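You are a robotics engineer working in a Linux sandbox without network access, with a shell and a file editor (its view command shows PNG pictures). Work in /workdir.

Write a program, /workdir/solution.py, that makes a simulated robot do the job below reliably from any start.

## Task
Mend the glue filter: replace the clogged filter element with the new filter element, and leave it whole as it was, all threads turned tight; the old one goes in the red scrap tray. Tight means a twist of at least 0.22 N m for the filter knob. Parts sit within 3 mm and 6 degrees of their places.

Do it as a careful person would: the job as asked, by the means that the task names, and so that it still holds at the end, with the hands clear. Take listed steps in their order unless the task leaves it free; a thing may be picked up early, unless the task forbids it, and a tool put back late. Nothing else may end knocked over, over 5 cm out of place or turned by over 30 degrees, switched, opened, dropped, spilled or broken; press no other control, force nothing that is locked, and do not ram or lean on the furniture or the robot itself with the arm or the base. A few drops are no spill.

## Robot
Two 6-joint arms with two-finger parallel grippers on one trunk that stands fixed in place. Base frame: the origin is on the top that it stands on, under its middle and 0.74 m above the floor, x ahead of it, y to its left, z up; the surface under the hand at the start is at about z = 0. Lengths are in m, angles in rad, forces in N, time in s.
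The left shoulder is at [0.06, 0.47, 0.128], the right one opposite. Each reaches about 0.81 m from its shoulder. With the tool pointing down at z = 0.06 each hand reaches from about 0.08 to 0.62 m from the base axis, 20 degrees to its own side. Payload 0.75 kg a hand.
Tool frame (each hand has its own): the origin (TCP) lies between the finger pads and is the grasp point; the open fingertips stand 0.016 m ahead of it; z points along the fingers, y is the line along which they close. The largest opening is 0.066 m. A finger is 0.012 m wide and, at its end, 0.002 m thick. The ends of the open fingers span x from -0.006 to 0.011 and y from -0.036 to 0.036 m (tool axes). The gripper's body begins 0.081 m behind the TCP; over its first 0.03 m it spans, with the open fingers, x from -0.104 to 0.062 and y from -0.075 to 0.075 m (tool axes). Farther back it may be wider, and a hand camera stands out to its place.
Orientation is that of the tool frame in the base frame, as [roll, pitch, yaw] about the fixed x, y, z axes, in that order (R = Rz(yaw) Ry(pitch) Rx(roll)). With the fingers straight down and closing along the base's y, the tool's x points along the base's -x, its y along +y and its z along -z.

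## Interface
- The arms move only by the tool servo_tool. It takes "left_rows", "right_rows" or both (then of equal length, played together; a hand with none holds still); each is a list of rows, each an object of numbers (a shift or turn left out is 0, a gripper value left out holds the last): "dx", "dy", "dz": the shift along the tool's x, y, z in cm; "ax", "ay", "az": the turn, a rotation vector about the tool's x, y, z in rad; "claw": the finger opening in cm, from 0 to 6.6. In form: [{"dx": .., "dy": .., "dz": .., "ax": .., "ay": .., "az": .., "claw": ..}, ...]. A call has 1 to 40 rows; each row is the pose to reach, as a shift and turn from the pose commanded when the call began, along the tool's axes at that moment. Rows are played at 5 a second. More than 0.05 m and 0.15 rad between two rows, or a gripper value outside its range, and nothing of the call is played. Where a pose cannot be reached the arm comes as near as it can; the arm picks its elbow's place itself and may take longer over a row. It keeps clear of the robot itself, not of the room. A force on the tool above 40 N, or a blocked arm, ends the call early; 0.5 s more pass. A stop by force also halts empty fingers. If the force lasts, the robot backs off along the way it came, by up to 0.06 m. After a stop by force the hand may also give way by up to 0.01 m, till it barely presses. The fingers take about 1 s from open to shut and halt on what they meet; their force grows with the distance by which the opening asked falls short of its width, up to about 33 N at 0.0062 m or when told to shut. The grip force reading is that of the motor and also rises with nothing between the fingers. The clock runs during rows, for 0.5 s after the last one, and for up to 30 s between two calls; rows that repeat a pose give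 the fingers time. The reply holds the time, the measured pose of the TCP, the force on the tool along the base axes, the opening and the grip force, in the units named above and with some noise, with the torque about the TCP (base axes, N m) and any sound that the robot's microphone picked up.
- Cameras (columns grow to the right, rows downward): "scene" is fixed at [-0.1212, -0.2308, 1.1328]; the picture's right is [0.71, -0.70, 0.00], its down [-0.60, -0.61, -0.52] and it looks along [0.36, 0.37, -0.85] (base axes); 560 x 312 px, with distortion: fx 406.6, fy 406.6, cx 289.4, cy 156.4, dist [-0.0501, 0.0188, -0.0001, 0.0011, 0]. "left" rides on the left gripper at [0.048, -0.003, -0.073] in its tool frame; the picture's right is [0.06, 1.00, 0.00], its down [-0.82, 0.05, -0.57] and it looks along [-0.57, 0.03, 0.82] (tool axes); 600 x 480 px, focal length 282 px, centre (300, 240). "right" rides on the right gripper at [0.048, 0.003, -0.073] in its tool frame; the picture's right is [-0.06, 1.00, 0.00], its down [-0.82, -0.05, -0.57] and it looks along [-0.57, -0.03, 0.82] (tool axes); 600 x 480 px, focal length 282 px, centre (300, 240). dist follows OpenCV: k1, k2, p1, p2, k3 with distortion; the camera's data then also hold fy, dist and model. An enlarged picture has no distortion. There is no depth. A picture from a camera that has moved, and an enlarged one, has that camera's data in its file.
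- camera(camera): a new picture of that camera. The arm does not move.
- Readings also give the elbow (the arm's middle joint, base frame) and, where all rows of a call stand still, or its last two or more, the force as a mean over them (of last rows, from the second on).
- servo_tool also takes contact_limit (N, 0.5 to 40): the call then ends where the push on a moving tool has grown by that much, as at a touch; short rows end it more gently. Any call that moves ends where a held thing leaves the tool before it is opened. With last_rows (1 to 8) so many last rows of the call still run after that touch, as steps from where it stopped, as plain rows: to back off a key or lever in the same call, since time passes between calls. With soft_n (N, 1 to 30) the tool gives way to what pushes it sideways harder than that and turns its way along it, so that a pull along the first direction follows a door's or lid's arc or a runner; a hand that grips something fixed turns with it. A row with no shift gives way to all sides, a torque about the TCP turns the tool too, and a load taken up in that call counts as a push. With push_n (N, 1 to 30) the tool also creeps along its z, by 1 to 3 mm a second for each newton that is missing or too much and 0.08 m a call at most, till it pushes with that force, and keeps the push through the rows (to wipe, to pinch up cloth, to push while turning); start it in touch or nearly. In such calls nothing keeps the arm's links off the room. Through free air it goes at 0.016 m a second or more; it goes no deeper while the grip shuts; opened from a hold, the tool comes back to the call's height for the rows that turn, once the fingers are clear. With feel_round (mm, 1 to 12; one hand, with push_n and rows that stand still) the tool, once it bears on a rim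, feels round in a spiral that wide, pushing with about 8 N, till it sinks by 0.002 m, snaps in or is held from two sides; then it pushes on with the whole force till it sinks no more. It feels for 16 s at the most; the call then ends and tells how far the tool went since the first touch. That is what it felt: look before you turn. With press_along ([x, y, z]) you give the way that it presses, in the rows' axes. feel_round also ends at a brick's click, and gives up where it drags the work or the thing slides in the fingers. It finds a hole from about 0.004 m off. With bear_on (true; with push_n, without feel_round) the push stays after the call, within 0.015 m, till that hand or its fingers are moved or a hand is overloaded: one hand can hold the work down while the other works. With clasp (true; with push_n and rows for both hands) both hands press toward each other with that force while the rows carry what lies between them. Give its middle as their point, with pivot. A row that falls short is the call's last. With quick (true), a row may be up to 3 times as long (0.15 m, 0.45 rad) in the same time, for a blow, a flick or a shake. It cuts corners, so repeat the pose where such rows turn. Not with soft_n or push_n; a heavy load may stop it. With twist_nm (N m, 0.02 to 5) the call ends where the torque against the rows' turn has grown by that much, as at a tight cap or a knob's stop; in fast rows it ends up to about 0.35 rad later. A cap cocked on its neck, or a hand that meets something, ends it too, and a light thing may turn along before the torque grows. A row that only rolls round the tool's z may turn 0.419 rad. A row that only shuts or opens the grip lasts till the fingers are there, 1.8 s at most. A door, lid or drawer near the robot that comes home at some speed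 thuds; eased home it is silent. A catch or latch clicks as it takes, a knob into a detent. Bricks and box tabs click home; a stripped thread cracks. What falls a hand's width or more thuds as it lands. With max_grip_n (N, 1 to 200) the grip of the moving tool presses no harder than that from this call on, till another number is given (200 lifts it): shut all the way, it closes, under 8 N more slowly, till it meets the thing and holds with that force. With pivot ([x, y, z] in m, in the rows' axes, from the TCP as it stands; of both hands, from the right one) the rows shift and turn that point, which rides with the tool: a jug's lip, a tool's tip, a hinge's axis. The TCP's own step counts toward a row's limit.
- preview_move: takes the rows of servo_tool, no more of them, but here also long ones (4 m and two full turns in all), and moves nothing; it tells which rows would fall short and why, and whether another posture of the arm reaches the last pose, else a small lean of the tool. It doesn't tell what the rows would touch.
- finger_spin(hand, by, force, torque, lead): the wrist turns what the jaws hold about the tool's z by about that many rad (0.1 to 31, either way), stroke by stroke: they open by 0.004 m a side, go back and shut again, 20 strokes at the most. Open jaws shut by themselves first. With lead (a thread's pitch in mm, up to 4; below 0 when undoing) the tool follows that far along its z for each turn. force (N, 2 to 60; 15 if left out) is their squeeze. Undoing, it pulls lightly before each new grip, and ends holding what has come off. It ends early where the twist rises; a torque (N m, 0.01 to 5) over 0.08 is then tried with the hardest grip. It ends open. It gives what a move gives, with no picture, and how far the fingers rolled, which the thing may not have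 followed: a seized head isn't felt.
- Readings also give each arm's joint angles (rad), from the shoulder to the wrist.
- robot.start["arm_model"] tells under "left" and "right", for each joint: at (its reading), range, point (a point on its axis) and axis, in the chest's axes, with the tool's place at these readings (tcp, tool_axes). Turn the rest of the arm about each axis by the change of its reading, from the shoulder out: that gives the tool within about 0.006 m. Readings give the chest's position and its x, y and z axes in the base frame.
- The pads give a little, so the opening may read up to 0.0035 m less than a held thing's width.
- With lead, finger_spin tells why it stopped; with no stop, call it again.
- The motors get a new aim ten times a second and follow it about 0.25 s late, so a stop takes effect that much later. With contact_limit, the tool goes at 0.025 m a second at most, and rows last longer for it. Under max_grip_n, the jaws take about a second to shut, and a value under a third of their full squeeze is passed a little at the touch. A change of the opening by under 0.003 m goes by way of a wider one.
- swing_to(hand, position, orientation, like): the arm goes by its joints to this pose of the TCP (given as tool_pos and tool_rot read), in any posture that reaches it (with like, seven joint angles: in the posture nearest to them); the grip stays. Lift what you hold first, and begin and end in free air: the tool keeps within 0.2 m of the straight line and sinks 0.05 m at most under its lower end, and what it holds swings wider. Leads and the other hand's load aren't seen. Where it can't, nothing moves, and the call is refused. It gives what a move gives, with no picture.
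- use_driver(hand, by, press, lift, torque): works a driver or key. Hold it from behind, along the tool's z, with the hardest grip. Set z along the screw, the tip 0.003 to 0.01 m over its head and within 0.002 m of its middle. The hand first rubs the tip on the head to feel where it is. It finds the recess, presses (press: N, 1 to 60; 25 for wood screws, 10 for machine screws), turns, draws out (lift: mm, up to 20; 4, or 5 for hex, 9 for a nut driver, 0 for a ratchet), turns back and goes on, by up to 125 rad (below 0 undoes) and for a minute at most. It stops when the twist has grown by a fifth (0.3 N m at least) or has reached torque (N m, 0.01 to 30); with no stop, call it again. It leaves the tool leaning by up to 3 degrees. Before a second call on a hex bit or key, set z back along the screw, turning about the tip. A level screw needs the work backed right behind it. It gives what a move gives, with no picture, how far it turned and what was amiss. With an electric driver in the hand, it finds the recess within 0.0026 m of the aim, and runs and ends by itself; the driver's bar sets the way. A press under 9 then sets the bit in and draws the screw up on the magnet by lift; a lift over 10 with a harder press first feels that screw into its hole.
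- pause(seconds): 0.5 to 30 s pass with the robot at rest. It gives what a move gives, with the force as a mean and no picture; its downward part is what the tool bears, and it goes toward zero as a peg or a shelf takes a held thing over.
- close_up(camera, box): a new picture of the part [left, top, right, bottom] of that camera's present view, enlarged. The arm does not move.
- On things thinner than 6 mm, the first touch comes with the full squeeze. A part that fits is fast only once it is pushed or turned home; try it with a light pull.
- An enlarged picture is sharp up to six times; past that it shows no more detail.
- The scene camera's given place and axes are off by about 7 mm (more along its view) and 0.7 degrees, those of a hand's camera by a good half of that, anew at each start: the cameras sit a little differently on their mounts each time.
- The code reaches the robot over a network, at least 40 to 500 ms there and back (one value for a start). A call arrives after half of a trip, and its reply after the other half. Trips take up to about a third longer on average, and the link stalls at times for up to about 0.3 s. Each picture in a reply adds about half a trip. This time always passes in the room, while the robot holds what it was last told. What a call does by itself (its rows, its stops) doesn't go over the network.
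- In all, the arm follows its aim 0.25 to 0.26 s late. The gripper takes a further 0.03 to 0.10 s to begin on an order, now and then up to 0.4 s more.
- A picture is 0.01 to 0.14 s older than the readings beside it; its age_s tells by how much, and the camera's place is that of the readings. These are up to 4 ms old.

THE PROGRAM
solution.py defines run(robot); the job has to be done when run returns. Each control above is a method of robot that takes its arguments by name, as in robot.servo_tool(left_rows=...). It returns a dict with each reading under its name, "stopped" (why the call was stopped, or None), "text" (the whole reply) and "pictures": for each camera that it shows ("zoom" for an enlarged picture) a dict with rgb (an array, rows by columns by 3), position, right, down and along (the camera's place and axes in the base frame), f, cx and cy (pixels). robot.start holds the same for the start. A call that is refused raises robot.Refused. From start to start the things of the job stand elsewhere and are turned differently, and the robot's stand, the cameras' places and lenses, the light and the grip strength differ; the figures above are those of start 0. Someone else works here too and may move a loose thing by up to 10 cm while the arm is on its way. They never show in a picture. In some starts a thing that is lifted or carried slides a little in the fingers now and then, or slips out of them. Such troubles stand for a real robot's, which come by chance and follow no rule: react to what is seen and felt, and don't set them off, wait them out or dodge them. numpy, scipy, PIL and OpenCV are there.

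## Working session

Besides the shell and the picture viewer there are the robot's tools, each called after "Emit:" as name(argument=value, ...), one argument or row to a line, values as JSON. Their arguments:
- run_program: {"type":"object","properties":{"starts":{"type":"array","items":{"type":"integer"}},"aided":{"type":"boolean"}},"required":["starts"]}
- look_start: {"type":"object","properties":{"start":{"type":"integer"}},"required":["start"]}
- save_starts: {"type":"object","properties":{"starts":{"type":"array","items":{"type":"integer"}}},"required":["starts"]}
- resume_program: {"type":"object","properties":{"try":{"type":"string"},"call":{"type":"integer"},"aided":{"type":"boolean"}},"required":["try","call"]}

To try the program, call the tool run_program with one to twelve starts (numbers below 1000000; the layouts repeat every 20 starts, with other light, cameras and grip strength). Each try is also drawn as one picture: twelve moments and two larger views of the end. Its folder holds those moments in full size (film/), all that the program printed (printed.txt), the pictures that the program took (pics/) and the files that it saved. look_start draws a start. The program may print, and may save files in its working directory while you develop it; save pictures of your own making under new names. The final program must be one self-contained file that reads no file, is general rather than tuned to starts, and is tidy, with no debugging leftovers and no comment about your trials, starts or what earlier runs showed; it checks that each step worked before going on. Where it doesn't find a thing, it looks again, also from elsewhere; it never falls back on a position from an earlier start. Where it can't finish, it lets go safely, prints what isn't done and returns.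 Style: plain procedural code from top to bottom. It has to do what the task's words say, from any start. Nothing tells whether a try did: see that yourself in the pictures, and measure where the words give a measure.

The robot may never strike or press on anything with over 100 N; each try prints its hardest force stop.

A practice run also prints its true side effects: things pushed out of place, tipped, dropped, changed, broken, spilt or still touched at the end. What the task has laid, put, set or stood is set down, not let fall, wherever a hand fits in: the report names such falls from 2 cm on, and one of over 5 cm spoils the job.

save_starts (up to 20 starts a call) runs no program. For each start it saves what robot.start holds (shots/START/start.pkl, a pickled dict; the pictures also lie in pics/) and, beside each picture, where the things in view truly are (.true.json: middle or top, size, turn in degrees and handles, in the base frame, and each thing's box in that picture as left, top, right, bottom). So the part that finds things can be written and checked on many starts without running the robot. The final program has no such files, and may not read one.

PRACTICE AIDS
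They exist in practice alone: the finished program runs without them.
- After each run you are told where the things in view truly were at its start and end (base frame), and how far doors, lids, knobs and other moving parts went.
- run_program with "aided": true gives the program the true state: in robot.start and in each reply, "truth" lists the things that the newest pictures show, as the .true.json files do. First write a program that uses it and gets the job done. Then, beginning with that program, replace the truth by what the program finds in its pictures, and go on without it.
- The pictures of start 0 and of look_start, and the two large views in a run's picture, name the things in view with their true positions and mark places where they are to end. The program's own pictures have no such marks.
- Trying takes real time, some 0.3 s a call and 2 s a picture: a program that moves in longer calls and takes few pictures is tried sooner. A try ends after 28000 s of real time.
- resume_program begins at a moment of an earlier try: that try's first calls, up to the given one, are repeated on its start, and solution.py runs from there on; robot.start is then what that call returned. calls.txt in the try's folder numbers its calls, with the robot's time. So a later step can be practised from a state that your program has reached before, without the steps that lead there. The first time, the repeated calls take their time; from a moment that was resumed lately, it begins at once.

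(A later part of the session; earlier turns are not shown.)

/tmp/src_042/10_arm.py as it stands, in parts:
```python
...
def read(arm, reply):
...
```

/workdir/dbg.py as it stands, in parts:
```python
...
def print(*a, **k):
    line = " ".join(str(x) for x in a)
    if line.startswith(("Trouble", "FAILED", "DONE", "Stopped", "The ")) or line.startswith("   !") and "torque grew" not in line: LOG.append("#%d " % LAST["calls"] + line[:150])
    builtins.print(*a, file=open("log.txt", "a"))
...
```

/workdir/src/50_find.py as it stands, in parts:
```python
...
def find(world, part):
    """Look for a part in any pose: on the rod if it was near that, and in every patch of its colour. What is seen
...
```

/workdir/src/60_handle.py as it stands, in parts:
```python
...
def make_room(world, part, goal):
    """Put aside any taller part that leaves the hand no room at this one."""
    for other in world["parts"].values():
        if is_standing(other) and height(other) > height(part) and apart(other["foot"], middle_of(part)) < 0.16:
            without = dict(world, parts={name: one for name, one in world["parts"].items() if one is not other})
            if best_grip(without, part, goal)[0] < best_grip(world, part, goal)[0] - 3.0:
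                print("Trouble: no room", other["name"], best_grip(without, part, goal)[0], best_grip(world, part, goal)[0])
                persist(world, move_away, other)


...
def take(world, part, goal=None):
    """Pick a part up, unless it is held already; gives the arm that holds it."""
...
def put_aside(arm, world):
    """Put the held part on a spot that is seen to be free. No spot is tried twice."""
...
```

```bash
cd /workdir && cat src/70_knob.py src/80_job.py dbg.py final.py res.sh build.sh
```

```text
# ---------------------------------------------------------------- the knob

def wrist(arm):
    """The wrist's angle, clockwise as seen from above."""
    return arm["clockwise"] * arm["q"][5]


def roll_range(arm, world):
    """The span of wrist angles, round the present one, in which the hand keeps clear."""
    things, points, ends = obstacles(world, ["filter"] + list(PARTS)), hand_points(WIDEST), []
    for limit in arm["range"][5]:
        end = arm["q"][5]
        for angle in np.linspace(end, limit - 0.2 * np.sign(limit), 30):
            if clearance(things, points, *true_forward(arm, np.r_[arm["q"][:5], angle])[:2]) < 0.015:
                break
            end = angle
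        ends.append(arm["clockwise"] * end)
    return sorted(ends)


def roll(arm, aim, by, step=0.4, **options):
    angles = np.linspace(0.0, arm["clockwise"] * by, int(abs(by) / step) + 2)
    return play(arm, [aim + angle * np.eye(6)[5] for angle in angles], **options)


def twist(arm, by, step=0.4, **options):
    """Turn the gripped knob, clockwise if by is over 0, with the arm bearing lightly the way that the thread goes."""
    place, axes = tool_pose(arm)
    goal = inverse(arm, place - np.sign(by) * PITCH * UP, axes, arm["q"])[0]
    middle, half = friction_band(arm, goal)
    return roll(arm, goal + middle + 0.5 * np.sign(np.round((goal - arm["q"]) / 0.0014)) * half, by, step, **options)


def new_grip(arm, knob, angle):
    """Open the fingers, roll the wrist to this angle, and take the knob again."""
    play(arm, [arm["q"] + friction_band(arm, arm["q"])[0]])
    jaws(arm, gape(knob))
    roll(arm, arm["aim"], angle - wrist(arm))
    axes = tool_pose(arm)[1]
    axes = turn(np.cross(axes[:, 2], -UP)) @ axes
    tell_miss(arm, "regrip", grip_place(knob, axes), axes)
    settle(arm, grip_place(knob, axes), axes, 0.002, 0.002, 3)
    jaws(arm, 0.0, knob["squeeze"])
    if not has_hold(arm, knob):
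        raise RuntimeError("the fingers did not close on the knob")


def follow_thread(knob, by):
    """Note the knob's height after a clockwise turn."""
    z = np.clip(knob["foot"][2] - by * PITCH / (2 * np.pi), knob["seat"], knob["rest"])
    knob["foot"] = np.r_[knob["foot"][:2], z]


def twist_felt(arm):
    return arm["reply"][arm["side"] + "_moment"][2]


def unscrew(world, knob):
    """Undo the knob stroke by stroke, till it comes up with a light pull; gives the arm that holds it."""
    arm = reach_for(world, knob)
    low, high = roll_range(arm, world)
    print("range", low, high)
    for _ in range(int(80 / max(high - low, 1.0))):
        new_grip(arm, knob, high)
        if not twist(arm, low - high):
            raise RuntimeError("the hand was stopped in turning the knob")
        follow_thread(knob, wrist(arm) - high)
        tell(arm, "twisted")
        if knob["foot"][2] > knob["rest"] - 0.0015:
            start = tool_pose(arm)[0]
            move(arm, start + 0.003 * UP, step=0.002, free=False)
            rise = tool_pose(arm)[0][2] - start[2]
            tell(arm, "rise %.1f" % (rise * 1000))
            if rise > 0.002:
                note_hold(arm, knob, knob["foot"] + rise * UP, UP)
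                check_hold(arm)
                lift(arm, ROD_TOP + 0.008)
                return arm
    raise RuntimeError("the knob does not come off")


def turn_tight(arm, friction):
    """Turn the knob on in small steps for as long as it resists; whether the twist has come to be enough."""
    firm = 0
    for count in range(20):
        roll(arm, arm["aim"], 0.01 if firm else 0.05)
        tell(arm, "tighten")
        felt = twist_felt(arm) - friction
        firm = firm + 1 if felt > TIGHT else 0
        if firm == 2 or count >= 3 and felt < 0.05:
            break
    return firm == 2


def screw_on(world, knob):
    """Run the knob down stroke by stroke, and turn it tight where it meets resistance."""
    arm = reach_for(world, knob)
    low, high = roll_range(arm, world)
    idle, tight = [], False
    for _ in range(int(80 / max(high - low, 1.0)) + 4):
        new_grip(arm, knob, low)
        near_seat = knob["foot"][2] < knob["seat"] + 0.003
        if twist(arm, high - low, 0.2 if near_seat else 0.4, twist_nm=0.2 if near_seat else 0.3):
            idle.append(twist_felt(arm))
        follow_thread(knob, wrist(arm) - low)
        tell(arm, "screwed %.1f" % (knob["foot"][2] * 1000))
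        friction = np.clip(np.median(idle), 0.05, 0.2) if idle else 0.1
        if arm["stopped"] or twist_felt(arm) > friction + 0.1:
            new_grip(arm, knob, max(low, min(wrist(arm), high - 1.2)))
            tight = turn_tight(arm, friction)
            if tight:
                break
    play(arm, [arm["q"] + friction_band(arm, arm["q"])[0]])
    note_hold(arm, knob, knob["foot"], UP)
    let_go(arm, "on rod")
    if not tight or not find_on_rod(arm, world, knob) or knob["foot"][2] > knob["seat"] + 0.0025:
        raise RuntimeError("the knob is not tight on its seat")


# ---------------------------------------------------------------- the job

def recover(world, part):
    """After a mishap, raise the hands and find out where the part has got to."""
    part["failed"] += part["trying"]
    for arm in world["arms"]:
        if arm["held"] is None and arm["opening"] < gape(part) - 0.003:
            jaws(arm, gape(part))
        rise_clear(arm, world)
    if part["state"] != "held":
        find(world, part)


def fetch(world, part, goal):
    """Take a part for a goal; one that can't get there as it is held is first stood on the table and taken anew."""
    for _ in range(5):
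        arm = take(world, part, goal)
        if can_put(arm, goal):
            return arm
        put_aside(arm, world)
    raise RuntimeError("the %s does not stand up" % part["name"])


def take_off(world, part):
    if part["name"] == "knob" and part["state"] == "on rod":
        unscrew(world, part)
    for _ in range(5):
        if is_standing(part) and min(apart(part["foot"], world[place]) for place in ("site", "tray")) > 0.1:
            return
        put_aside(take(world, part), world)
    raise RuntimeError("the %s does not stand up" % part["name"])


def move_away(world, part):
    put_aside(take(world, part), world)
    take_off(world, part)


def scrap(world, part):
    if part["state"] != "in tray":
        put_in_tray(fetch(world, part, world["tray"] + CRUISE * UP), world)
    if part["state"] != "in tray":
        raise RuntimeError("the %s has not stayed in the tray" % part["name"])


def put_on(world, part):
    if not is_seated(part):
        put_on_rod(fetch(world, part, over_rod(world, part)), world)


def tighten(world, knob):
    put_on(world, knob)
    screw_on(world, knob)


def check_scrap(world, part):
    """See that the old element is still in the tray. If it got there by slipping, set it down properly."""
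    scrap(world, part)
    arm = find_tray(world)
    share, foot, axis = poses_near(arm, world, part, middle_of(part))[0]
    if share < 0.5:
        raise RuntimeError("the %s is not where it was put" % part["name"])
    note_pose(world, part, foot, axis)
    if part["fell"]:
        fetch(world, part, world["tray"] + CRUISE * UP)
    scrap(world, part)


STEPS = ([(take_off, name, "taking off the " + name) for name in STACK[:0:-1]] +
         [(scrap, "old element", "putting the old element in the tray")] +
         [(put_on, name, "putting on the " + name) for name in ["new element"] + STACK[1:]] +
         [(tighten, "knob", "tightening the knob"), (check_scrap, "old element", "a last look into the tray")])


def persist(world, step, part):
    """Do one step of the job; after a mishap, find the part and try again."""
    for attempt in range(12):
        try:
            if attempt:
                recover(world, part)
            return step(world, part)
        except world["mishaps"] as trouble:
            print("Trouble:", trouble)
    raise RuntimeError("it went wrong too often with the " + part["name"])


def lay_down(arm, world):
    """Get rid of a held part: on a free place if there is one, or else on whatever is under it."""
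    try:
        put_aside(arm, world)
    except (LookupError, *world["mishaps"]):
        if arm["held"] is not None:
            move(arm, tool_pose(arm)[0] - held_pose(arm)[0][2] * UP, step=0.005, free=False, contact_limit=8)
            let_go(arm, "on table")


def withdraw(world):
    """Leave both hands empty and out of the way."""
    for arm in world["arms"]:
        try:
            if arm["held"] is not None:
                lay_down(arm, world)
            if not arm["resting"]:
                rise_clear(arm, world)
                rest(arm, world)
        except world["mishaps"] as trouble:
            print("The %s arm stays where it is: %s" % (arm["side"], trouble))


def run(robot):
    spy(robot)
    world, steps = make_world(robot), list(STEPS)
    try:
        survey(world)
        get_ready(world)
        checkpoint(world, "ready")
        while steps:
            step, name, _ = steps[0]
            persist(world, step, world["parts"][name])
            checkpoint(world, steps[0][2])
            steps.pop(0)
        print("The filter has its new element and is tight; the old one is in the tray.")
    except (LookupError, *world["mishaps"]) as trouble:
        print("Stopped, as %s. Not done: %s." % (trouble, ", ".join(words for _, _, words in steps)))
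    finally:
        withdraw(world)
        wrap_up(world)


import pickle, time, os
np.set_printoptions(precision=4, suppress=True, linewidth=220)
TRACE = []; PICS = []; LOG = []
import builtins
def print(*a, **k):
    line = " ".join(str(x) for x in a)
    if line.startswith(("Trouble", "FAILED", "DONE", "Stopped", "The ")) or line.startswith("   !") and "torque grew" not in line: LOG.append("#%d " % LAST["calls"] + line[:150])
    builtins.print(*a, file=open("log.txt", "a"))
def summary(): builtins.print("\n".join(LOG)); return ""
def trace(arm, tag, **kw):
    r = arm["reply"]; s = arm["side"]
    TRACE.append(dict(kw, tag=tag, side=s, q=arm["q"].copy(), aim=arm["aim"].copy(), bias=arm["friction"].copy(), t=r.get("t"), F=r.get(s+"_contact_force"), M=r.get(s+"_moment"), w=arm["opening"], g=r.get(s+"_gripper_force"), stopped=r["stopped"], pose=tool_pose(arm)))
    if tag == "play":
        extra = [l for l in r["text"].split("\n") if l and not l.startswith(("left", "right", "chest", "t:", "stops so far", "stopped"))]
        extra += [l for l in r["text"].split("\n") if "out of reach" in l]
        if extra or r["stopped"]: print("   !", s, r.get("t"), r["stopped"], extra)
def keep(arm, picture, view):
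    PICS.append(dict(picture, rgb=cv2.imencode(".png", picture["rgb"])[1], side=arm["side"], q=view["q"], opening=arm["opening"], cal=arm["cal"].copy(), t=arm["reply"].get("t"), truth=LAST.get("truth"), held=None if arm["held"] is None else dict(arm["held"])))
LAST = {"calls": 0}
def spy(robot):
    for name in ("camera", "close_up", "servo_tool", "swing_to", "pause", "preview_move", "finger_spin"):
        def wrap(f, name):
            def g(**k):
                LAST["calls"] += 1
                r = f(**k)
                if name in ("camera", "close_up"): LAST["truth"] = r.get("truth")
                return r
            return g
        setattr(robot, name, wrap(getattr(robot, name), name))
NAMES = {"knob": "filter knob", "washer": "fibre washer", "housing": "filter housing", "disc": "end disc", "gasket": "element gasket", "old element": "clogged filter element", "new element": "new filter element"}
def true_of(name):
    for t in LAST.get("truth") or []:
        if t["name"] == NAMES[name] and "centre" in t: return "TRUE %s foot %s tilt %s" % (t["centre"], t.get("foot_top_z"), t.get("tilt"))
    return ""
def tell(arm, tag=""):
    p, R = tool_pose(arm); r = arm["reply"]; s = arm["side"]
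    print(tag, s, "t", r.get("t"), "p", np.round(p*1000, 1), "tilt", np.round(np.degrees(R[:2, 2]), 2), "w %.1f" % (arm["opening"]*1000), "g", r.get(s+"_gripper_force"), "F", r.get(s+"_contact_force"), "M", r.get(s+"_moment"), r["stopped"] or "")
def dump(**kw):
    for p in PICS:
        if isinstance(p["rgb"], np.ndarray) and p["rgb"].ndim == 3: p["rgb"] = cv2.imencode(".png", p["rgb"])[1]
    pickle.dump(dict(kw, trace=TRACE, pics=PICS), open("trace.pkl", "wb"))
def note(arm, part, foot, axis, found):
    PICS[-1].update(part=part["name"], guess=(foot, axis), found=found, state=part["state"], call=LAST["calls"])
    print("  see #%d" % LAST["calls"], part["name"], part["state"], "foot", np.round(found[0]*1000, 1), "moved", np.round((found[0]-foot)*1000, 1), "tilt", np.round(np.degrees(found[1][:2]), 1), "share %.2f" % found[2], true_of(part["name"]))
def tell_hold(arm):
    print("  hold", np.round(arm["held"]["foot"]*1000, 1), np.round(np.degrees(arm["held"]["axis"][:2]), 1))
def tell_miss(arm, tag, place, axes):
    p, R = tool_pose(arm); r = arm["reply"]; s = arm["side"]
    print("  ", tag, s, "t", r.get("t"), "miss", np.round((p-place)*1000, 1), "deg", np.round(np.degrees(turn_of(R@axes.T)), 1), "F", r.get(s+"_contact_force"))
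def checkpoint(world, tag):
    w = dict(world, robot=None, mishaps=None, arms=[{k: v for k, v in a.items() if k not in ("robot", "views", "reply")} for a in world["arms"]], scene=dict(world["scene"], tints={}))
    pickle.dump(w, open("state_%d.pkl" % LAST["calls"], "wb")); print("== %s: call %d" % (tag, LAST["calls"]), flush=True)
def restore(robot, run, call):
    w = pickle.load(open("/workdir/runs/%s/state_%d.pkl" % (run, call), "rb")); w["robot"] = robot; w["mishaps"] = (RuntimeError, ValueError, getattr(robot, "Refused", RuntimeError)); LAST["calls"] = call
    for a in w["arms"]:
        a["robot"] = robot; a["reply"] = robot.start
        if a["side"] + "_tool_pos" in robot.start: read(a, robot.start)
        a["stopped"] = None; a["clockwise"] = np.sign(a["axes"][5] @ a["tool"][:, 2])
        for n, p in w["parts"].items():
            p.update(PARTS[n]); p["failed"] = []; p.setdefault("trying", []); p.setdefault("fell", False)
            if p["state"] == "on table" and p["axis"][2] == 1 and p["foot"][2] < 0.003: p["foot"][2] = 0.0
    return w
def wrap_up(world):
    dump(site=world["site"], arms={a["side"]: {k: v for k, v in a.items() if k not in ("robot", "views", "reply")} for a in world["arms"]}); summary()
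import glob, re, ast, sys
text = "".join(open(f).read() for f in sorted(glob.glob("/workdir/src/*.py")))
out = []
for line in text.split("\n"):
    s = line.strip()
    if re.match(r"(trace|keep|note|tell|tell_hold|tell_miss|spy|checkpoint|wrap_up)\(", s):
        continue
    if s.startswith("print(") and not re.match(r'print\("(Trouble|The |Stopped)', s):
        continue
    out.append(line)
text = "\n".join(out)
ast.parse(text)
open(sys.argv[1] if len(sys.argv) > 1 else "/workdir/solution.py", "w").write(text)
print(len(out), "lines; long:", [(i + 1, len(l)) for i, l in enumerate(out) if len(l) > 120])
#!/bin/bash
# res.sh run call from to [file]
cd /workdir; (echo "RESUME = ('$1', $2); FROM, TO = $3, $4"; cat ${5:-e4.py}) > /tmp/e.py; ./build.sh /tmp/e.py
#!/bin/bash
# build.sh [extra file]: development build with the tracing helpers
cd /workdir; cat src/*.py dbg.py $1 > solution.py; python3 -c "import ast;ast.parse(open('solution.py').read())"
```

```bash
cd /workdir && cat runs/0[3-4]*/log.txt 2>/dev/null | grep -h "^Trouble" | sed 's/the \(knob\|washer\|housing\|disc\|gasket\|old element\|new element\)/the X/' | sort | uniq -c | sort -rn | head -20; grep -l "not seen between" runs/*/log.txt; cat e4.py; ls runs | tail -30
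```

```text
     91 Trouble: the X has left the fingers
     74 Trouble: the X is nowhere to be seen
     33 Trouble: no arm can take the X where it is
     24 Trouble: the X is not where it was
     17 Trouble: row 1 steps farther than a row can; nothing moved
     13 Trouble: the left arm did not get through (test drop)
     12 Trouble: the left arm has no smooth way to where it is needed
     12 Trouble: something is under the X
      7 Trouble: the right arm has no smooth way to where it is needed
      7 Trouble: the left arm did not get through (out of reach)
      6 Trouble: the X does not stay where it is
      5 Trouble: there is no free place for the X
      2 Trouble: the right arm did not get through (test drop)
      2 Trouble: the left arm did not get through (None)
      2 Trouble: the X does not go over the rod
      1 Trouble: the left arm has no clear way to where it is needed
      1 Trouble: the left arm did not get through (stopped in row 14 (left hand): the held thing left the tool; the commanded pose is now the measured one)
      1 Trouble: the fingers did not close on the X
      1 Trouble: the X is not seen between the fingers
      1 Trouble: the X does not stand up
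runs/027_start15/log.txt
runs/034_start45/log.txt

def run(robot):
    spy(robot)
    world = restore(robot, *RESUME)
    try:
        for k, (step, name, words) in list(enumerate(STEPS))[FROM:TO]:
            persist(world, step, world["parts"][name]); checkpoint(world, "%d %s" % (k, words))
        print("DONE")
    except (RuntimeError, LookupError) as e:
        print("FAILED", e)
    finally: dump(site=world["site"], arms={a["side"]: {k: v for k, v in a.items() if k not in ("robot", "views", "reply")} for a in world["arms"]})
    summary()
040_start145
041_start134
041_start137
041_start138
041_start139
041_start140
041_start141
041_start142
041_start149
042_start160
042_start161
042_start162
042_start163
042_start164
042_start165
042_start166
042_start169
043_start163
044_start106
044_start133
044_start134
044_start145
044_start163
044_start23
044_start24
044_start27
045_start163
046_start163
047_start133
048_start163
```

```bash
cd /workdir && cp -r src /tmp/src_048 && python3 - <<'E'
import re
p='src/80_job.py'; s=open(p).read()
s=s.replace('''    """After a mishap, raise the hands and find out where the part has got to."""''','''    """After a mishap, raise the hands and find out where the part has got to. If it is still held, it may sit
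    askew in a way that the camera can't tell, so it is stood on the table to be taken anew."""''')
s=s.replace('''    if part["state"] != "held":
        find(world, part)


def fetch''','''    if part["state"] == "held":
        put_aside(take(world, part), world)
    else:
        find(world, part)


def fetch''')
open(p,'w').write(s)
p='src/60_handle.py'; s=open(p).read()
s=s.replace('''print("Trouble: no room", other''','''print("  no room", other''')
open(p,'w').write(s)
E
./res.sh 044_start133 218 7 9; grep -n "==" runs/047_start133/log.txt | head
```

```text
(no output)
```

Emit:
resume_program(
  try="044_start133",
  call=218,
  aided=true,
)

```text
start 133: the program ran to its end; ended at 775 s after 128 calls; force stops 0; side effects: none; picture: runs/049_start133/film.png
truly, at the start (base frame, m): new filter element middle [0.245, 0.086, 0.03], turned 99.0 degrees; filter housing middle [0.148, 0.02, 0.087], turned -90.0 degrees; filter knob middle [0.148, 0.02, 0.155], turned -90.0 degrees; red scrap tray top [0.248, 0.3, 0.004], turned -90.0 degrees; red scrap tray middle [0.248, 0.3, 0.018], turned -90.0 degrees
truly, at the end (base frame, m): new filter element middle [0.148, 0.02, 0.073], turned 85.0 degrees; element gasket middle [0.148, 0.02, 0.107], turned -118.0 degrees; end disc middle [0.148, 0.02, 0.118], turned -91.0 degrees; filter housing middle [0.0, 0.14, 0.052], turned -43.0 degrees; fibre washer middle [0.103, 0.23, 0.003], turned 79.0 degrees; filter knob middle [0.107, 0.201, 0.012], turned -157.0 degrees; clogged filter element middle [0.242, 0.3, 0.034], turned -53.0 degrees; red scrap tray top [0.248, 0.3, 0.004], turned -90.0 degrees; leaflet middle [0.438, -0.067, 0.133], turned -92.0 degrees; red scrap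 tray middle [0.248, 0.3, 0.018], turned -90.0 degrees
#222 Trouble: the gasket is not where it was
#266 Trouble: the gasket does not go over the rod
#271    ! left 616.1 stopped in row 7 (left hand): the force on the tool changed by as much as was asked; the commanded pose now lies on the row's line, as
#273    ! left 618.6 stopped in row 4 (left hand): the force on the tool changed by as much as was asked; the commanded pose now lies on the row's line, as
#288    ! left 644.9 stopped in row 14 (left hand): the held thing left the tool; the commanded pose is now the measured one []
#289 Trouble: the gasket has left the fingers
#346 DONE
```

```bash
cd /workdir && grep -v guess runs/049_start133/log.txt | cut -c1-190 | sed -n 1,110p
```

```text
  stock gasket 1.0 [ 96. 286.  -0.] 0.3
  stock disc 1.0 [156. 166.  -0.] 0.8
  stock washer 0.98 [102. 231.   0.] 0.4
  stock knob 0.82 [107. 203.   0.] 1.9
  see #222 gasket on table foot [ 88.3 277.7   0. ] moved [-8. -8.  0.] tilt [0. 0.] share 0.00 TRUE [0.12, 0.36, 0.004] foot [0.0, 0.008] tilt 0
Trouble: the gasket is not where it was
  see #226 gasket missing foot [119.7 360.9   0.4] moved [-1.9  7.1 -3.6] tilt [ 0. -0.] share 0.49 TRUE [0.12, 0.36, 0.004] foot [0.0, 0.008] tilt 0
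  see #228 gasket missing foot [119.7 360.7   8.5] moved [ 0.  -0.2  4.2] tilt [-0.  0.] share 0.55 TRUE [0.12, 0.36, 0.004] foot [0.0, 0.008] tilt 0
  stock disc 1.0 [156. 166.  -0.] 0.3
  stock gasket 1.0 [120. 361.  -0.] 0.2
  stock washer 0.99 [102. 231.   0.] 0.2
  stock knob 0.68 [108. 204.   0.] 1.5
  see #232 gasket on table foot [119.6 360.6  -0.2] moved [ 0.1 -0.3 -0.2] tilt [ 0. -0.] share 1.00 TRUE [0.12, 0.36, 0.004] foot [0.0, 0.008] tilt 0
   hover left t 537.9 miss [-0.9 -0.3 21.7] deg [-0.  0.  0.] F [1.0, -1.8, 0.3]
   down left t 540.7 miss [-0.3  0.5  0.2] deg [-0.1  0.1 -0.2] F [1.1, -1.1, 0.4]
   settled left t 540.7 miss [-0.3  0.5  0.2] deg [-0.1  0.1 -0.2] F [1.1, -1.1, 0.4]
grip left t 542.4 p [122.5 354.8  18.1] tilt [-8.05 14.87] w 32.8 g 13.5 F [1.3, -1.3, -0.1] M [0.07, 0.0, -0.02] 
  see #235 gasket held foot [119.4 360.5  -0.4] moved [-0.   0.  -0.4] tilt [-0.3  0.8] share 1.00 TRUE [0.12, 0.361, 0.004] foot [0.0, 0.008] tilt 0
  hold [ 0.8  0.  19.6] [17.7  0.1]
lifted left t 545.0 p [121.4 357.1  31. ] tilt [-8.08 15.17] w 32.8 g 13.3 F [0.5, -1.2, -2.6] M [-0.06, -0.06, 0.03] 
  see #238 gasket held foot [146.5  19.4 170.5] moved [ 0.6 -2.3 -3.3] tilt [ 1.  -1.5] share 0.78 TRUE [0.147, 0.02, 0.177] foot [0.159, 0.195] tilt 46
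  hold [-2.5  0.1 22.1] [15.3  0.9]
  see #240 gasket held foot [147.5  20.9 166.6] moved [0.1 0.2 0.7] tilt [ 0.5 -1.9] share 0.77 TRUE [0.148, 0.022, 0.173] foot [0.154, 0.191] tilt 47
  hold [-2.   0.3 21.4] [13.7  1.2]
   before left t 555.8 miss [ 0.3  0.8 -1.6] deg [ 0.1 -0.  -0.2] F [0.5, -3.4, 2.3]
   settled left t 560.4 miss [ 0.3 -0.3 -1.3] deg [ 0.1 -0.2  0.1] F [-0.6, 2.3, -1.3]
   through left t 562.8 miss [-0.4  1.3  4.6] deg [-0.2 -0.   0. ] F [-1.5, 6.9, -1.5]
  see #245 gasket held foot [146.9  21.5 157.5] moved [-0.2 -0.  -0. ] tilt [ 0.4 -1. ] share 0.78 TRUE [0.147, 0.022, 0.164] foot [0.144, 0.183] tilt 49
  hold [-2.1  0.1 21.5] [12.4  1.3]
   before left t 564.9 miss [-0.4  0.9 -1.4] deg [ 0.4 -0.   0. ] F [1.5, -7.0, 7.3]
   settled left t 569.6 miss [ 0.2  0.4 -0.1] deg [ 0.3 -0.3 -0.1] F [0.0, 1.5, -0.6]
   through left t 571.9 miss [0.1 1.3 6.2] deg [-0.4 -0.1  0.1] F [0.3, 3.6, 3.4]
  see #250 gasket held foot [147.6  20.1 159.2] moved [-0.2  0.1  0.1] tilt [0.2 0. ] share 0.80 TRUE [0.148, 0.021, 0.165] foot [0.146, 0.185] tilt 50
  hold [-1.9 -0.1 21.4] [12.   1.5]
   before left t 574.2 miss [-0.4 -0.1 -3.7] deg [ 0.2  0.1 -0.2] F [0.9, -7.3, 4.3]
   settled left t 578.8 miss [-0.1 -0.3  0.2] deg [-0.4 -0.2  0. ] F [-0.4, 0.7, -1.7]
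   through left t 581.3 miss [-0.9  0.2  2. ] deg [-0.1  0.1 -0. ] F [-0.1, -1.2, 0.2]
  see #255 gasket held foot [146.3  22.1 155.3] moved [0.  0.1 0.3] tilt [-0.2 -0.3] share 0.78 TRUE [0.147, 0.023, 0.161] foot [0.142, 0.18] tilt 50
  hold [-1.7 -0.1 21.2] [11.7  1.2]
   before left t 583.4 miss [-0.1 -0.4 -1.1] deg [0.4 0.1 0. ] F [1.3, -6.8, 4.0]
   settled left t 583.4 miss [-0.1 -0.4 -1.1] deg [0.4 0.1 0. ] F [1.3, -6.8, 4.0]
   through left t 585.7 miss [-0.5  0.5  6.1] deg [-0.3  0.   0. ] F [0.1, 0.1, 3.8]
  see #258 gasket held foot [148.6  21.3 158.8] moved [ 0.2  0.3 -0.2] tilt [-0.1 -0.1] share 0.81 TRUE [0.149, 0.022, 0.165] foot [0.145, 0.184] tilt 50
  hold [-1.5  0.2 21.5] [11.4  0.9]
   before left t 587.8 miss [-0.6 -1.1  0.9] deg [-0.  0. -0.] F [-1.3, 4.1, -3.0]
   settled left t 599.4 miss [-0.2  0.  -1.5] deg [ 0.2 -0.3 -0.1] F [0.1, 1.7, 0.3]
   through left t 601.8 miss [-0.2  0.3  6.4] deg [-0.7 -0.  -0. ] F [-0.3, 3.8, 2.7]
  see #266 gasket held foot [145.9  19.7 159.2] moved [ 0.1 -0.4 -0.2] tilt [-0.   0.8] share 0.81 TRUE [0.146, 0.021, 0.165] foot [0.146, 0.184] tilt 50
  hold [-1.9  0.2 21.6] [11.4  0.9]
Trouble: the gasket does not go over the rod
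  see #269 gasket held foot [ 76.4 234.5 120.8] moved [ 0.5 -0.1 -0.3] tilt [ 0.8 -0.1] share 0.90 TRUE [0.075, 0.235, 0.127] foot [0.108, 0.146] tilt 49
  hold [-2.4  0.3 21.7] [10.6  1.2]
  stock disc 1.0 [156. 165.  -0.] 0.7
  stock housing 0.53 [ -0. 141.   0.] 0.5
  bare 837 949 0
   ! left 616.1 stopped in row 7 (left hand): the force on the tool changed by as much as was asked; the commanded pose now lies on the row's line, as far along as the tool got []
   ! left 618.6 stopped in row 4 (left hand): the force on the tool changed by as much as was asked; the commanded pose now lies on the row's line, as far along as the tool got []
   brought down left t 619.5 miss [ 2.  -3.   4.8] deg [-0.9 -0.3 -0.1] F [1.9, -1.4, 2.2]
  see #277 gasket on table foot [ 52.5 244.6   0.1] moved [ 2.6 -1.3  0.1] tilt [-0.  0.] share 1.00 TRUE [0.053, 0.244, 0.004] foot [0.0, 0.008] tilt 0
  stock gasket 1.0 [ 52. 245.  -0.] 0.2
  stock disc 1.0 [156. 165.  -0.] 0.4
  stock washer 0.98 [102. 231.   0.] 0.3
  stock knob 0.93 [106. 203.   0.] 2.1
  stock housing 0.51 [ -0. 141.   0.] 0.3
  see #281 gasket on table foot [ 52.4 244.9   0. ] moved [-0.   0.1  0. ] tilt [-0.  0.] share 1.00 TRUE [0.053, 0.244, 0.004] foot [0.0, 0.008] tilt 0
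   hover left t 634.8 miss [ 0.2 -1.  22.3] deg [-0.1  0.  -0. ] F [-0.2, -2.9, -0.1]
   down left t 637.3 miss [-0.4 -0.6  0.4] deg [-0.1 -0.1 -0.1] F [-0.3, 0.4, -0.8]
   settled left t 637.3 miss [-0.4 -0.6  0.4] deg [-0.1 -0.1 -0.1] F [-0.3, 0.4, -0.8]
grip left t 639.0 p [ 54.8 243.4  19.9] tilt [ 0.21 -0.15] w 32.3 g 13.5 F [0.1, -2.4, 0.6] M [0.15, -0.01, 0.02] 
  see #286 gasket held foot [ 52.6 244.7  -0.2] moved [ 0.3  0.2 -0.2] tilt [-1.2  0.8] share 1.00 TRUE [0.053, 0.244, 0.004] foot [0.0, 0.008] tilt 0
  hold [ 2.6  0.3 20.1] [1.2 0.2]
lifted left t 641.4 p [ 54.7 245.   34.9] tilt [ 0.2  -0.15] w 32.3 g 13.8 F [-0.1, -1.2, -1.5] M [0.06, -0.03, -0.01] 
   ! left 644.9 stopped in row 14 (left hand): the held thing left the tool; the commanded pose is now the measured one []
Trouble: the gasket has left the fingers
  see #293 gasket missing foot [110.2  91.2   7.1] moved [-0.3  1.8  3.1] tilt [0. 0.] share 1.00 TRUE [0.111, 0.09, 0.01] foot [0.006, 0.014] tilt 180
  see #295 gasket missing foot [110.2  91.3  14.9] moved [-0.   0.1  3.8] tilt [-0.  -0.1] share 1.00 TRUE [0.111, 0.09, 0.01] foot [0.006, 0.014] tilt 180
  see #299 gasket on table foot [111.5  91.4   6. ] moved [1.3 0.  0. ] tilt [-0.  -0.2] share 1.00 TRUE [0.111, 0.09, 0.01] foot [0.006, 0.014] tilt 180
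  see #299 gasket on table foot [111.1  91.9   5.3] moved [ 2.5  0.6 -1. ] tilt [ 5.  -9.9] share 1.00 TRUE [0.111, 0.09, 0.01] foot [0.006, 0.014] tilt 180
  see #299 gasket on table foot [111.5  91.3   6.1] moved [ 2.   1.4 -0.2] tilt [0.2 0.4] share 1.00 TRUE [0.111, 0.09, 0.01] foot [0.006, 0.014] tilt 180
  see #299 gasket on table foot [111.5  91.3   6.1] moved [ 0.5  1.4 -0.2] tilt [-0.2  0.5] share 1.00 TRUE [0.111, 0.09, 0.01] foot [0.006, 0.014] tilt 180
  see #299 gasket on table foot [111.6  91.4   6. ] moved [-0.2  0.1 -0.3] tilt [-1.4 -1.6] share 0.99 TRUE [0.111, 0.09, 0.01] foot [0.006, 0.014] tilt 180
  see #299 gasket on table foot [112.3  92.1   8.5] moved [ 1.3 -0.5  2.1] tilt [ -6.6 -24.7] share 1.00 TRUE [0.111, 0.09, 0.01] foot [0.006, 0.014] tilt 180
  see #299 gasket on table foot [111.   93.4   6.2] moved [ 1.6  0.8 -0.2] tilt [  6.3 -29.6] share 1.00 TRUE [0.111, 0.09, 0.01] foot [0.006, 0.014] tilt 180
   hover right t 679.0 miss [-1.1  0.3 22.7] deg [-0.1 -0.2 -0.1] F [-1.0, -5.3, -2.7]
   down right t 682.4 miss [-0.4  0.5 -1.4] deg [-0.1 -0.2  0. ] F [0.1, -2.3, -1.7]
   settled right t 682.4 miss [-0.4  0.5 -1.4] deg [-0.1 -0.2  0. ] F [0.1, -2.3, -1.7]
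grip right t 684.1 p [109.3  93.9  24.5] tilt [ 0.01 -0.3 ] w 32.8 g 14.2 F [-0.5, -4.0, 0.1] M [0.11, -0.03, -0.01] 
  see #304 gasket held foot [110.2  90.6   6.2] moved [-0.1 -0.4  0.2] tilt [ 0.  -0.4] share 0.99 TRUE [0.109, 0.089, 0.01] foot [0.006, 0.014] tilt 180
  hold [ 3.3  0.2 18.3] [0.7 0.2]
lifted right t 686.4 p [110.1  96.1  37.2] tilt [ 0.26 -0.22] w 32.8 g 13.8 F [0.7, 7.4, 0.1] M [-0.14, 0.01, 0.04] 
  see #307 gasket held foot [146.7  21.1 168.2] moved [ 0.5 -0.1 -0. ] tilt [-0.1 -0.7] share 1.00 TRUE [0.147, 0.021, 0.172] foot [0.168, 0.176] tilt 180
  hold [ 3.3 -0.3 18.4] [ 1.1 -0. ]
  see #309 gasket held foot [147.1  21.  170.3] moved [-0.2 -0.1 -0.1] tilt [-0.2 -0.2] share 0.99 TRUE [0.148, 0.021, 0.174] foot [0.17, 0.179] tilt 179
  hold [ 3.5 -0.1 18.4] [ 1. -0.]
   before right t 695.4 miss [-0.8  0.4 -2.4] deg [-0.   0.  -0.1] F [1.7, 7.3, 1.4]
   settled right t 707.1 miss [-0.   0.2  0.9] deg [ 0.6 -0.4 -0.1] F [-0.9, -4.4, -2.6]
   through right t 709.6 miss [-0.1  0.1  1.5] deg [ 0.3 -0.1 -0.2] F [-0.5, -1.6, -1.7]
  see #317 gasket held foot [147.7  20.5 154.4] moved [ 0.4  0.  -0.1] tilt [-0.3 -0.6] share 0.97 TRUE [0.148, 0.02, 0.159] foot [0.154, 0.163] tilt 179
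  hold [ 3.3 -0.5 18.5] [1.4 0.1]
   brought down right t 714.4 miss [0.2 0.7 2.2] deg [ 0.3  0.  -0. ] F [0.9, 4.9, 0.5]
  see #321 gasket on rod foot [147.7  20.7 103.4] moved [  0.3   0.3 -26.6] tilt [ 0.2 -0.1] share 0.89 TRUE [0.148, 0.02, 0.107] foot [0.103, 0.111] tilt 180
== 7 putting on the gasket: call 321
  stock disc 1.0 [156. 165.  -0.] 0.2
  see #326 disc on table foot [156.  165.1  -0. ] moved [-0.1 -0.1 -0. ] tilt [-0.1  0. ] share 1.00 TRUE [0.157, 0.165, 0.007] foot [0.0, 0.014] tilt 0
   hover left t 736.0 miss [-1.2  0.2 25.9] deg [ 0. -0. -0.] F [0.2, -2.3, 0.2]
   down left t 739.4 miss [0.  0.1 0.3] deg [0.2 0.1 0.1] F [-1.0, -0.1, -1.3]
   settled left t 739.4 miss [0.  0.1 0.3] deg [0.2 0.1 0.1] F [-1.0, -0.1, -1.3]
grip left t 741.3 p [158.4 163.9  22.2] tilt [-0.06  0.15] w 18.7 g 23.4 F [0.8, -2.6, 0.5] M [0.13, 0.04, 0.05] 
  see #329 disc held foot [156.3 165.2  -0.1] moved [ 0.3  0.1 -0.1] tilt [-0.3  0.1] share 1.00 TRUE [0.157, 0.165, 0.007] foot [0.0, 0.014] tilt 0
  hold [ 2.4  0.2 22.2] [0.5 0.1]
```

```bash
cd /workdir && ./build.sh
```

```text
(no output)
```

Emit:
run_program(
  starts=[170,171,172,173,174,175,176,177,178,179],
  aided=true,
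)

```text
start 170: the program ran to its end; ended at 884 s after 446 calls; force stops 0; side effects: none; picture: runs/050_start170/film.png
truly, at the start (base frame, m): new filter element middle [0.054, -0.165, 0.03], turned -135.0 degrees; filter housing middle [0.148, 0.02, 0.087], turned -90.0 degrees; filter knob middle [0.148, 0.02, 0.155], turned -90.0 degrees; red scrap tray top [0.248, 0.3, 0.004], turned -90.0 degrees; red scrap tray middle [0.248, 0.3, 0.018], turned -90.0 degrees; leaflet middle [0.398, -0.048, 0.133], turned -97.0 degrees
truly, at the end (base frame, m): filter housing middle [0.149, 0.021, 0.087], turned -90.0 degrees; filter knob middle [0.148, 0.02, 0.155], turned 154.0 degrees; clogged filter element middle [0.244, 0.299, 0.034], turned -54.0 degrees; red scrap tray top [0.248, 0.3, 0.004], turned -90.0 degrees; red scrap tray middle [0.248, 0.3, 0.018], turned -90.0 degrees
#186    ! left 413.4 stopped in row 7 (left hand): the force on the tool changed by as much as was asked; the commanded pose now lies on the row's line, as
#257 Trouble: the disc is not where it was
#445 The filter has its new element and is tight; the old one is in the tray.

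start 171: the program ran to its end; ended at 933 s after 406 calls; force stops 0; side effects: none; picture: runs/050_start171/film.png
truly, at the start (base frame, m): new filter element middle [0.209, -0.196, 0.03], turned -21.0 degrees; filter housing middle [0.148, 0.02, 0.087], turned -90.0 degrees; filter knob middle [0.148, 0.02, 0.155], turned -90.0 degrees; red scrap tray top [0.248, 0.3, 0.004], turned -90.0 degrees; red scrap tray middle [0.248, 0.3, 0.018], turned -90.0 degrees; leaflet middle [0.501, -0.07, 0.133], turned -91.0 degrees
truly, at the end (base frame, m): filter housing middle [0.148, 0.02, 0.087], turned -90.0 degrees; filter knob middle [0.148, 0.02, 0.155], turned 125.0 degrees; clogged filter element middle [0.245, 0.301, 0.034], turned -52.0 degrees; red scrap tray top [0.248, 0.3, 0.004], turned -90.0 degrees; red scrap tray middle [0.248, 0.3, 0.018], turned -90.0 degrees
#405 The filter has its new element and is tight; the old one is in the tray.

start 172: the program ran to its end; ended at 836 s after 395 calls; force stops 0; side effects: none; picture: runs/050_start172/film.png
truly, at the start (base frame, m): new filter element middle [0.098, -0.131, 0.03], turned 96.0 degrees; filter housing middle [0.148, 0.02, 0.087], turned -90.0 degrees; filter knob middle [0.148, 0.02, 0.155], turned -90.0 degrees; red scrap tray top [0.248, 0.3, 0.004], turned -90.0 degrees; red scrap tray middle [0.248, 0.3, 0.018], turned -90.0 degrees; leaflet middle [0.44, -0.019, 0.133], turned -94.0 degrees
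truly, at the end (base frame, m): filter housing middle [0.148, 0.021, 0.087], turned -89.0 degrees; filter knob middle [0.148, 0.02, 0.155], turned 154.0 degrees; clogged filter element middle [0.246, 0.299, 0.034], turned -53.0 degrees; red scrap tray top [0.248, 0.3, 0.004], turned -90.0 degrees; red scrap tray middle [0.248, 0.3, 0.018], turned -90.0 degrees
#394 The filter has its new element and is tight; the old one is in the tray.

start 173: the program ran to its end; ended at 950 s after 413 calls; force stops 0; side effects: none; picture: runs/050_start173/film.png
truly, at the start (base frame, m): new filter element middle [0.245, 0.086, 0.03], turned 99.0 degrees; filter housing middle [0.148, 0.02, 0.087], turned -90.0 degrees; filter knob middle [0.148, 0.02, 0.155], turned -90.0 degrees; red scrap tray top [0.248, 0.3, 0.004], turned -90.0 degrees; red scrap tray middle [0.248, 0.3, 0.018], turned -90.0 degrees
truly, at the end (base frame, m): filter housing middle [0.147, 0.02, 0.087], turned -90.0 degrees; filter knob middle [0.148, 0.02, 0.155], turned 116.0 degrees; clogged filter element middle [0.245, 0.299, 0.034], turned -53.0 degrees; red scrap tray top [0.248, 0.3, 0.004], turned -90.0 degrees; red scrap tray middle [0.248, 0.3, 0.018], turned -90.0 degrees
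#412 The filter has its new element and is tight; the old one is in the tray.

start 174: the program ran to its end; ended at 963 s after 408 calls; force stops 0; side effects: none; picture: runs/050_start174/film.png
truly, at the start (base frame, m): new filter element middle [0.291, 0.023, 0.03], turned 38.0 degrees; filter housing middle [0.148, 0.02, 0.087], turned -90.0 degrees; filter knob middle [0.148, 0.02, 0.155], turned -90.0 degrees; red scrap tray top [0.248, 0.3, 0.004], turned -90.0 degrees; red scrap tray middle [0.248, 0.3, 0.018], turned -90.0 degrees; leaflet middle [0.486, 0.009, 0.133], turned -95.0 degrees
truly, at the end (base frame, m): filter housing middle [0.148, 0.02, 0.087], turned -91.0 degrees; filter knob middle [0.148, 0.02, 0.155], turned 175.0 degrees; clogged filter element middle [0.246, 0.299, 0.034], turned -54.0 degrees; red scrap tray top [0.248, 0.3, 0.004], turned -90.0 degrees; red scrap tray middle [0.248, 0.3, 0.018], turned -90.0 degrees
#407 The filter has its new element and is tight; the old one is in the tray.

start 175: the program ran to its end; ended at 934 s after 445 calls; force stops 0; side effects: none; picture: runs/050_start175/film.png
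truly, at the start (base frame, m): new filter element middle [0.292, -0.32, 0.03], turned -49.0 degrees; filter housing middle [0.148, 0.02, 0.087], turned -90.0 degrees; filter knob middle [0.148, 0.02, 0.155], turned -90.0 degrees; red scrap tray top [0.248, 0.3, 0.004], turned -90.0 degrees; leaflet middle [0.48, 0.144, 0.133], turned -105.0 degrees; red scrap tray middle [0.248, 0.3, 0.018], turned -90.0 degrees
truly, at the end (base frame, m): filter housing middle [0.149, 0.019, 0.087], turned -90.0 degrees; filter knob middle [0.148, 0.02, 0.155], turned 157.0 degrees; clogged filter element middle [0.246, 0.299, 0.034], turned -53.0 degrees; red scrap tray top [0.248, 0.3, 0.004], turned -90.0 degrees; red scrap tray middle [0.248, 0.3, 0.018], turned -90.0 degrees; leaflet middle [0.48, 0.144, 0.133], turned -105.0 degrees
#239 Trouble: the disc is not where it was
#270 Trouble: the disc has shifted in the fingers
#444 The filter has its new element and is tight; the old one is in the tray.

start 176: the program ran to its end; ended at 818 s after 420 calls; force stops 0; side effects: none; picture: runs/050_start176/film.png
truly, at the start (base frame, m): new filter element middle [0.129, -0.149, 0.03], turned -164.0 degrees; filter housing middle [0.148, 0.02, 0.087], turned -90.0 degrees; filter knob middle [0.148, 0.02, 0.155], turned -90.0 degrees; red scrap tray top [0.248, 0.3, 0.004], turned -90.0 degrees; red scrap tray middle [0.248, 0.3, 0.018], turned -90.0 degrees; leaflet middle [0.433, -0.033, 0.133], turned -92.0 degrees
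truly, at the end (base frame, m): filter housing middle [0.148, 0.021, 0.087], turned -90.0 degrees; filter knob middle [0.148, 0.02, 0.155], turned 164.0 degrees; clogged filter element middle [0.242, 0.3, 0.034], turned -52.0 degrees; red scrap tray top [0.248, 0.3, 0.004], turned -90.0 degrees; red scrap tray middle [0.248, 0.3, 0.018], turned -90.0 degrees
#419 The filter has its new element and is tight; the old one is in the tray.

start 177: the program ran to its end; ended at 1011 s after 440 calls; force stops 0; side effects: none; picture: runs/050_start177/film.png
truly, at the start (base frame, m): new filter element middle [0.09, -0.184, 0.03], turned -88.0 degrees; filter housing middle [0.148, -0.03, 0.087], turned -90.0 degrees; filter knob middle [0.148, -0.03, 0.155], turned -90.0 degrees; red scrap tray top [0.248, 0.25, 0.004], turned -90.0 degrees; leaflet middle [0.393, -0.114, 0.133], turned -99.0 degrees; red scrap tray middle [0.248, 0.25, 0.018], turned -90.0 degrees
truly, at the end (base frame, m): filter housing middle [0.149, -0.03, 0.087], turned -90.0 degrees; filter knob middle [0.148, -0.03, 0.155], turned 75.0 degrees; clogged filter element middle [0.246, 0.249, 0.034], turned -58.0 degrees; red scrap tray top [0.248, 0.25, 0.004], turned -90.0 degrees; red scrap tray middle [0.248, 0.25, 0.018], turned -90.0 degrees; leaflet middle [0.393, -0.114, 0.133], turned -99.0 degrees
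#439 The filter has its new element and is tight; the old one is in the tray.

start 178: the program ran to its end; ended at 854 s after 415 calls; force stops 0; side effects: none; picture: runs/050_start178/film.png
truly, at the start (base frame, m): new filter element middle [0.168, -0.152, 0.03], turned -47.0 degrees; filter housing middle [0.148, 0.02, 0.087], turned -90.0 degrees; filter knob middle [0.148, 0.02, 0.155], turned -90.0 degrees; red scrap tray top [0.248, 0.3, 0.004], turned -90.0 degrees; red scrap tray middle [0.248, 0.3, 0.018], turned -90.0 degrees; leaflet middle [0.44, 0.04, 0.133], turned -87.0 degrees
truly, at the end (base frame, m): filter housing middle [0.148, 0.02, 0.087], turned -90.0 degrees; fibre washer middle [0.148, 0.02, 0.141], turned -4.0 degrees; filter knob middle [0.148, 0.02, 0.155], turned 130.0 degrees; clogged filter element middle [0.248, 0.296, 0.034], turned -54.0 degrees; red scrap tray top [0.248, 0.3, 0.004], turned -90.0 degrees; red scrap tray middle [0.248, 0.3, 0.018], turned -90.0 degrees
#313    ! left 674.6 stopped in row 5 (left hand): the held thing left the tool; the commanded pose is now the measured one []
#314 Trouble: the washer has left the fingers
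#414 The filter has its new element and is tight; the old one is in the tray.

start 179: the program ran to its end; ended at 988 s after 407 calls; force stops 0; side effects: none; picture: runs/050_start179/film.png
truly, at the start (base frame, m): new filter element middle [0.287, 0.016, 0.03], turned 85.0 degrees; filter housing middle [0.148, 0.02, 0.087], turned -90.0 degrees; filter knob middle [0.148, 0.02, 0.155], turned -90.0 degrees; red scrap tray top [0.248, 0.3, 0.004], turned -90.0 degrees; red scrap tray middle [0.248, 0.3, 0.018], turned -90.0 degrees; leaflet middle [0.501, 0.083, 0.133], turned -88.0 degrees
truly, at the end (base frame, m): filter housing middle [0.148, 0.02, 0.087], turned -90.0 degrees; filter knob middle [0.148, 0.02, 0.155], turned -171.0 degrees; clogged filter element middle [0.247, 0.298, 0.034], turned -55.0 degrees; red scrap tray top [0.248, 0.3, 0.004], turned -90.0 degrees; red scrap tray middle [0.248, 0.3, 0.018], turned -90.0 degrees
#406 The filter has its new element and is tight; the old one is in the tray.
```

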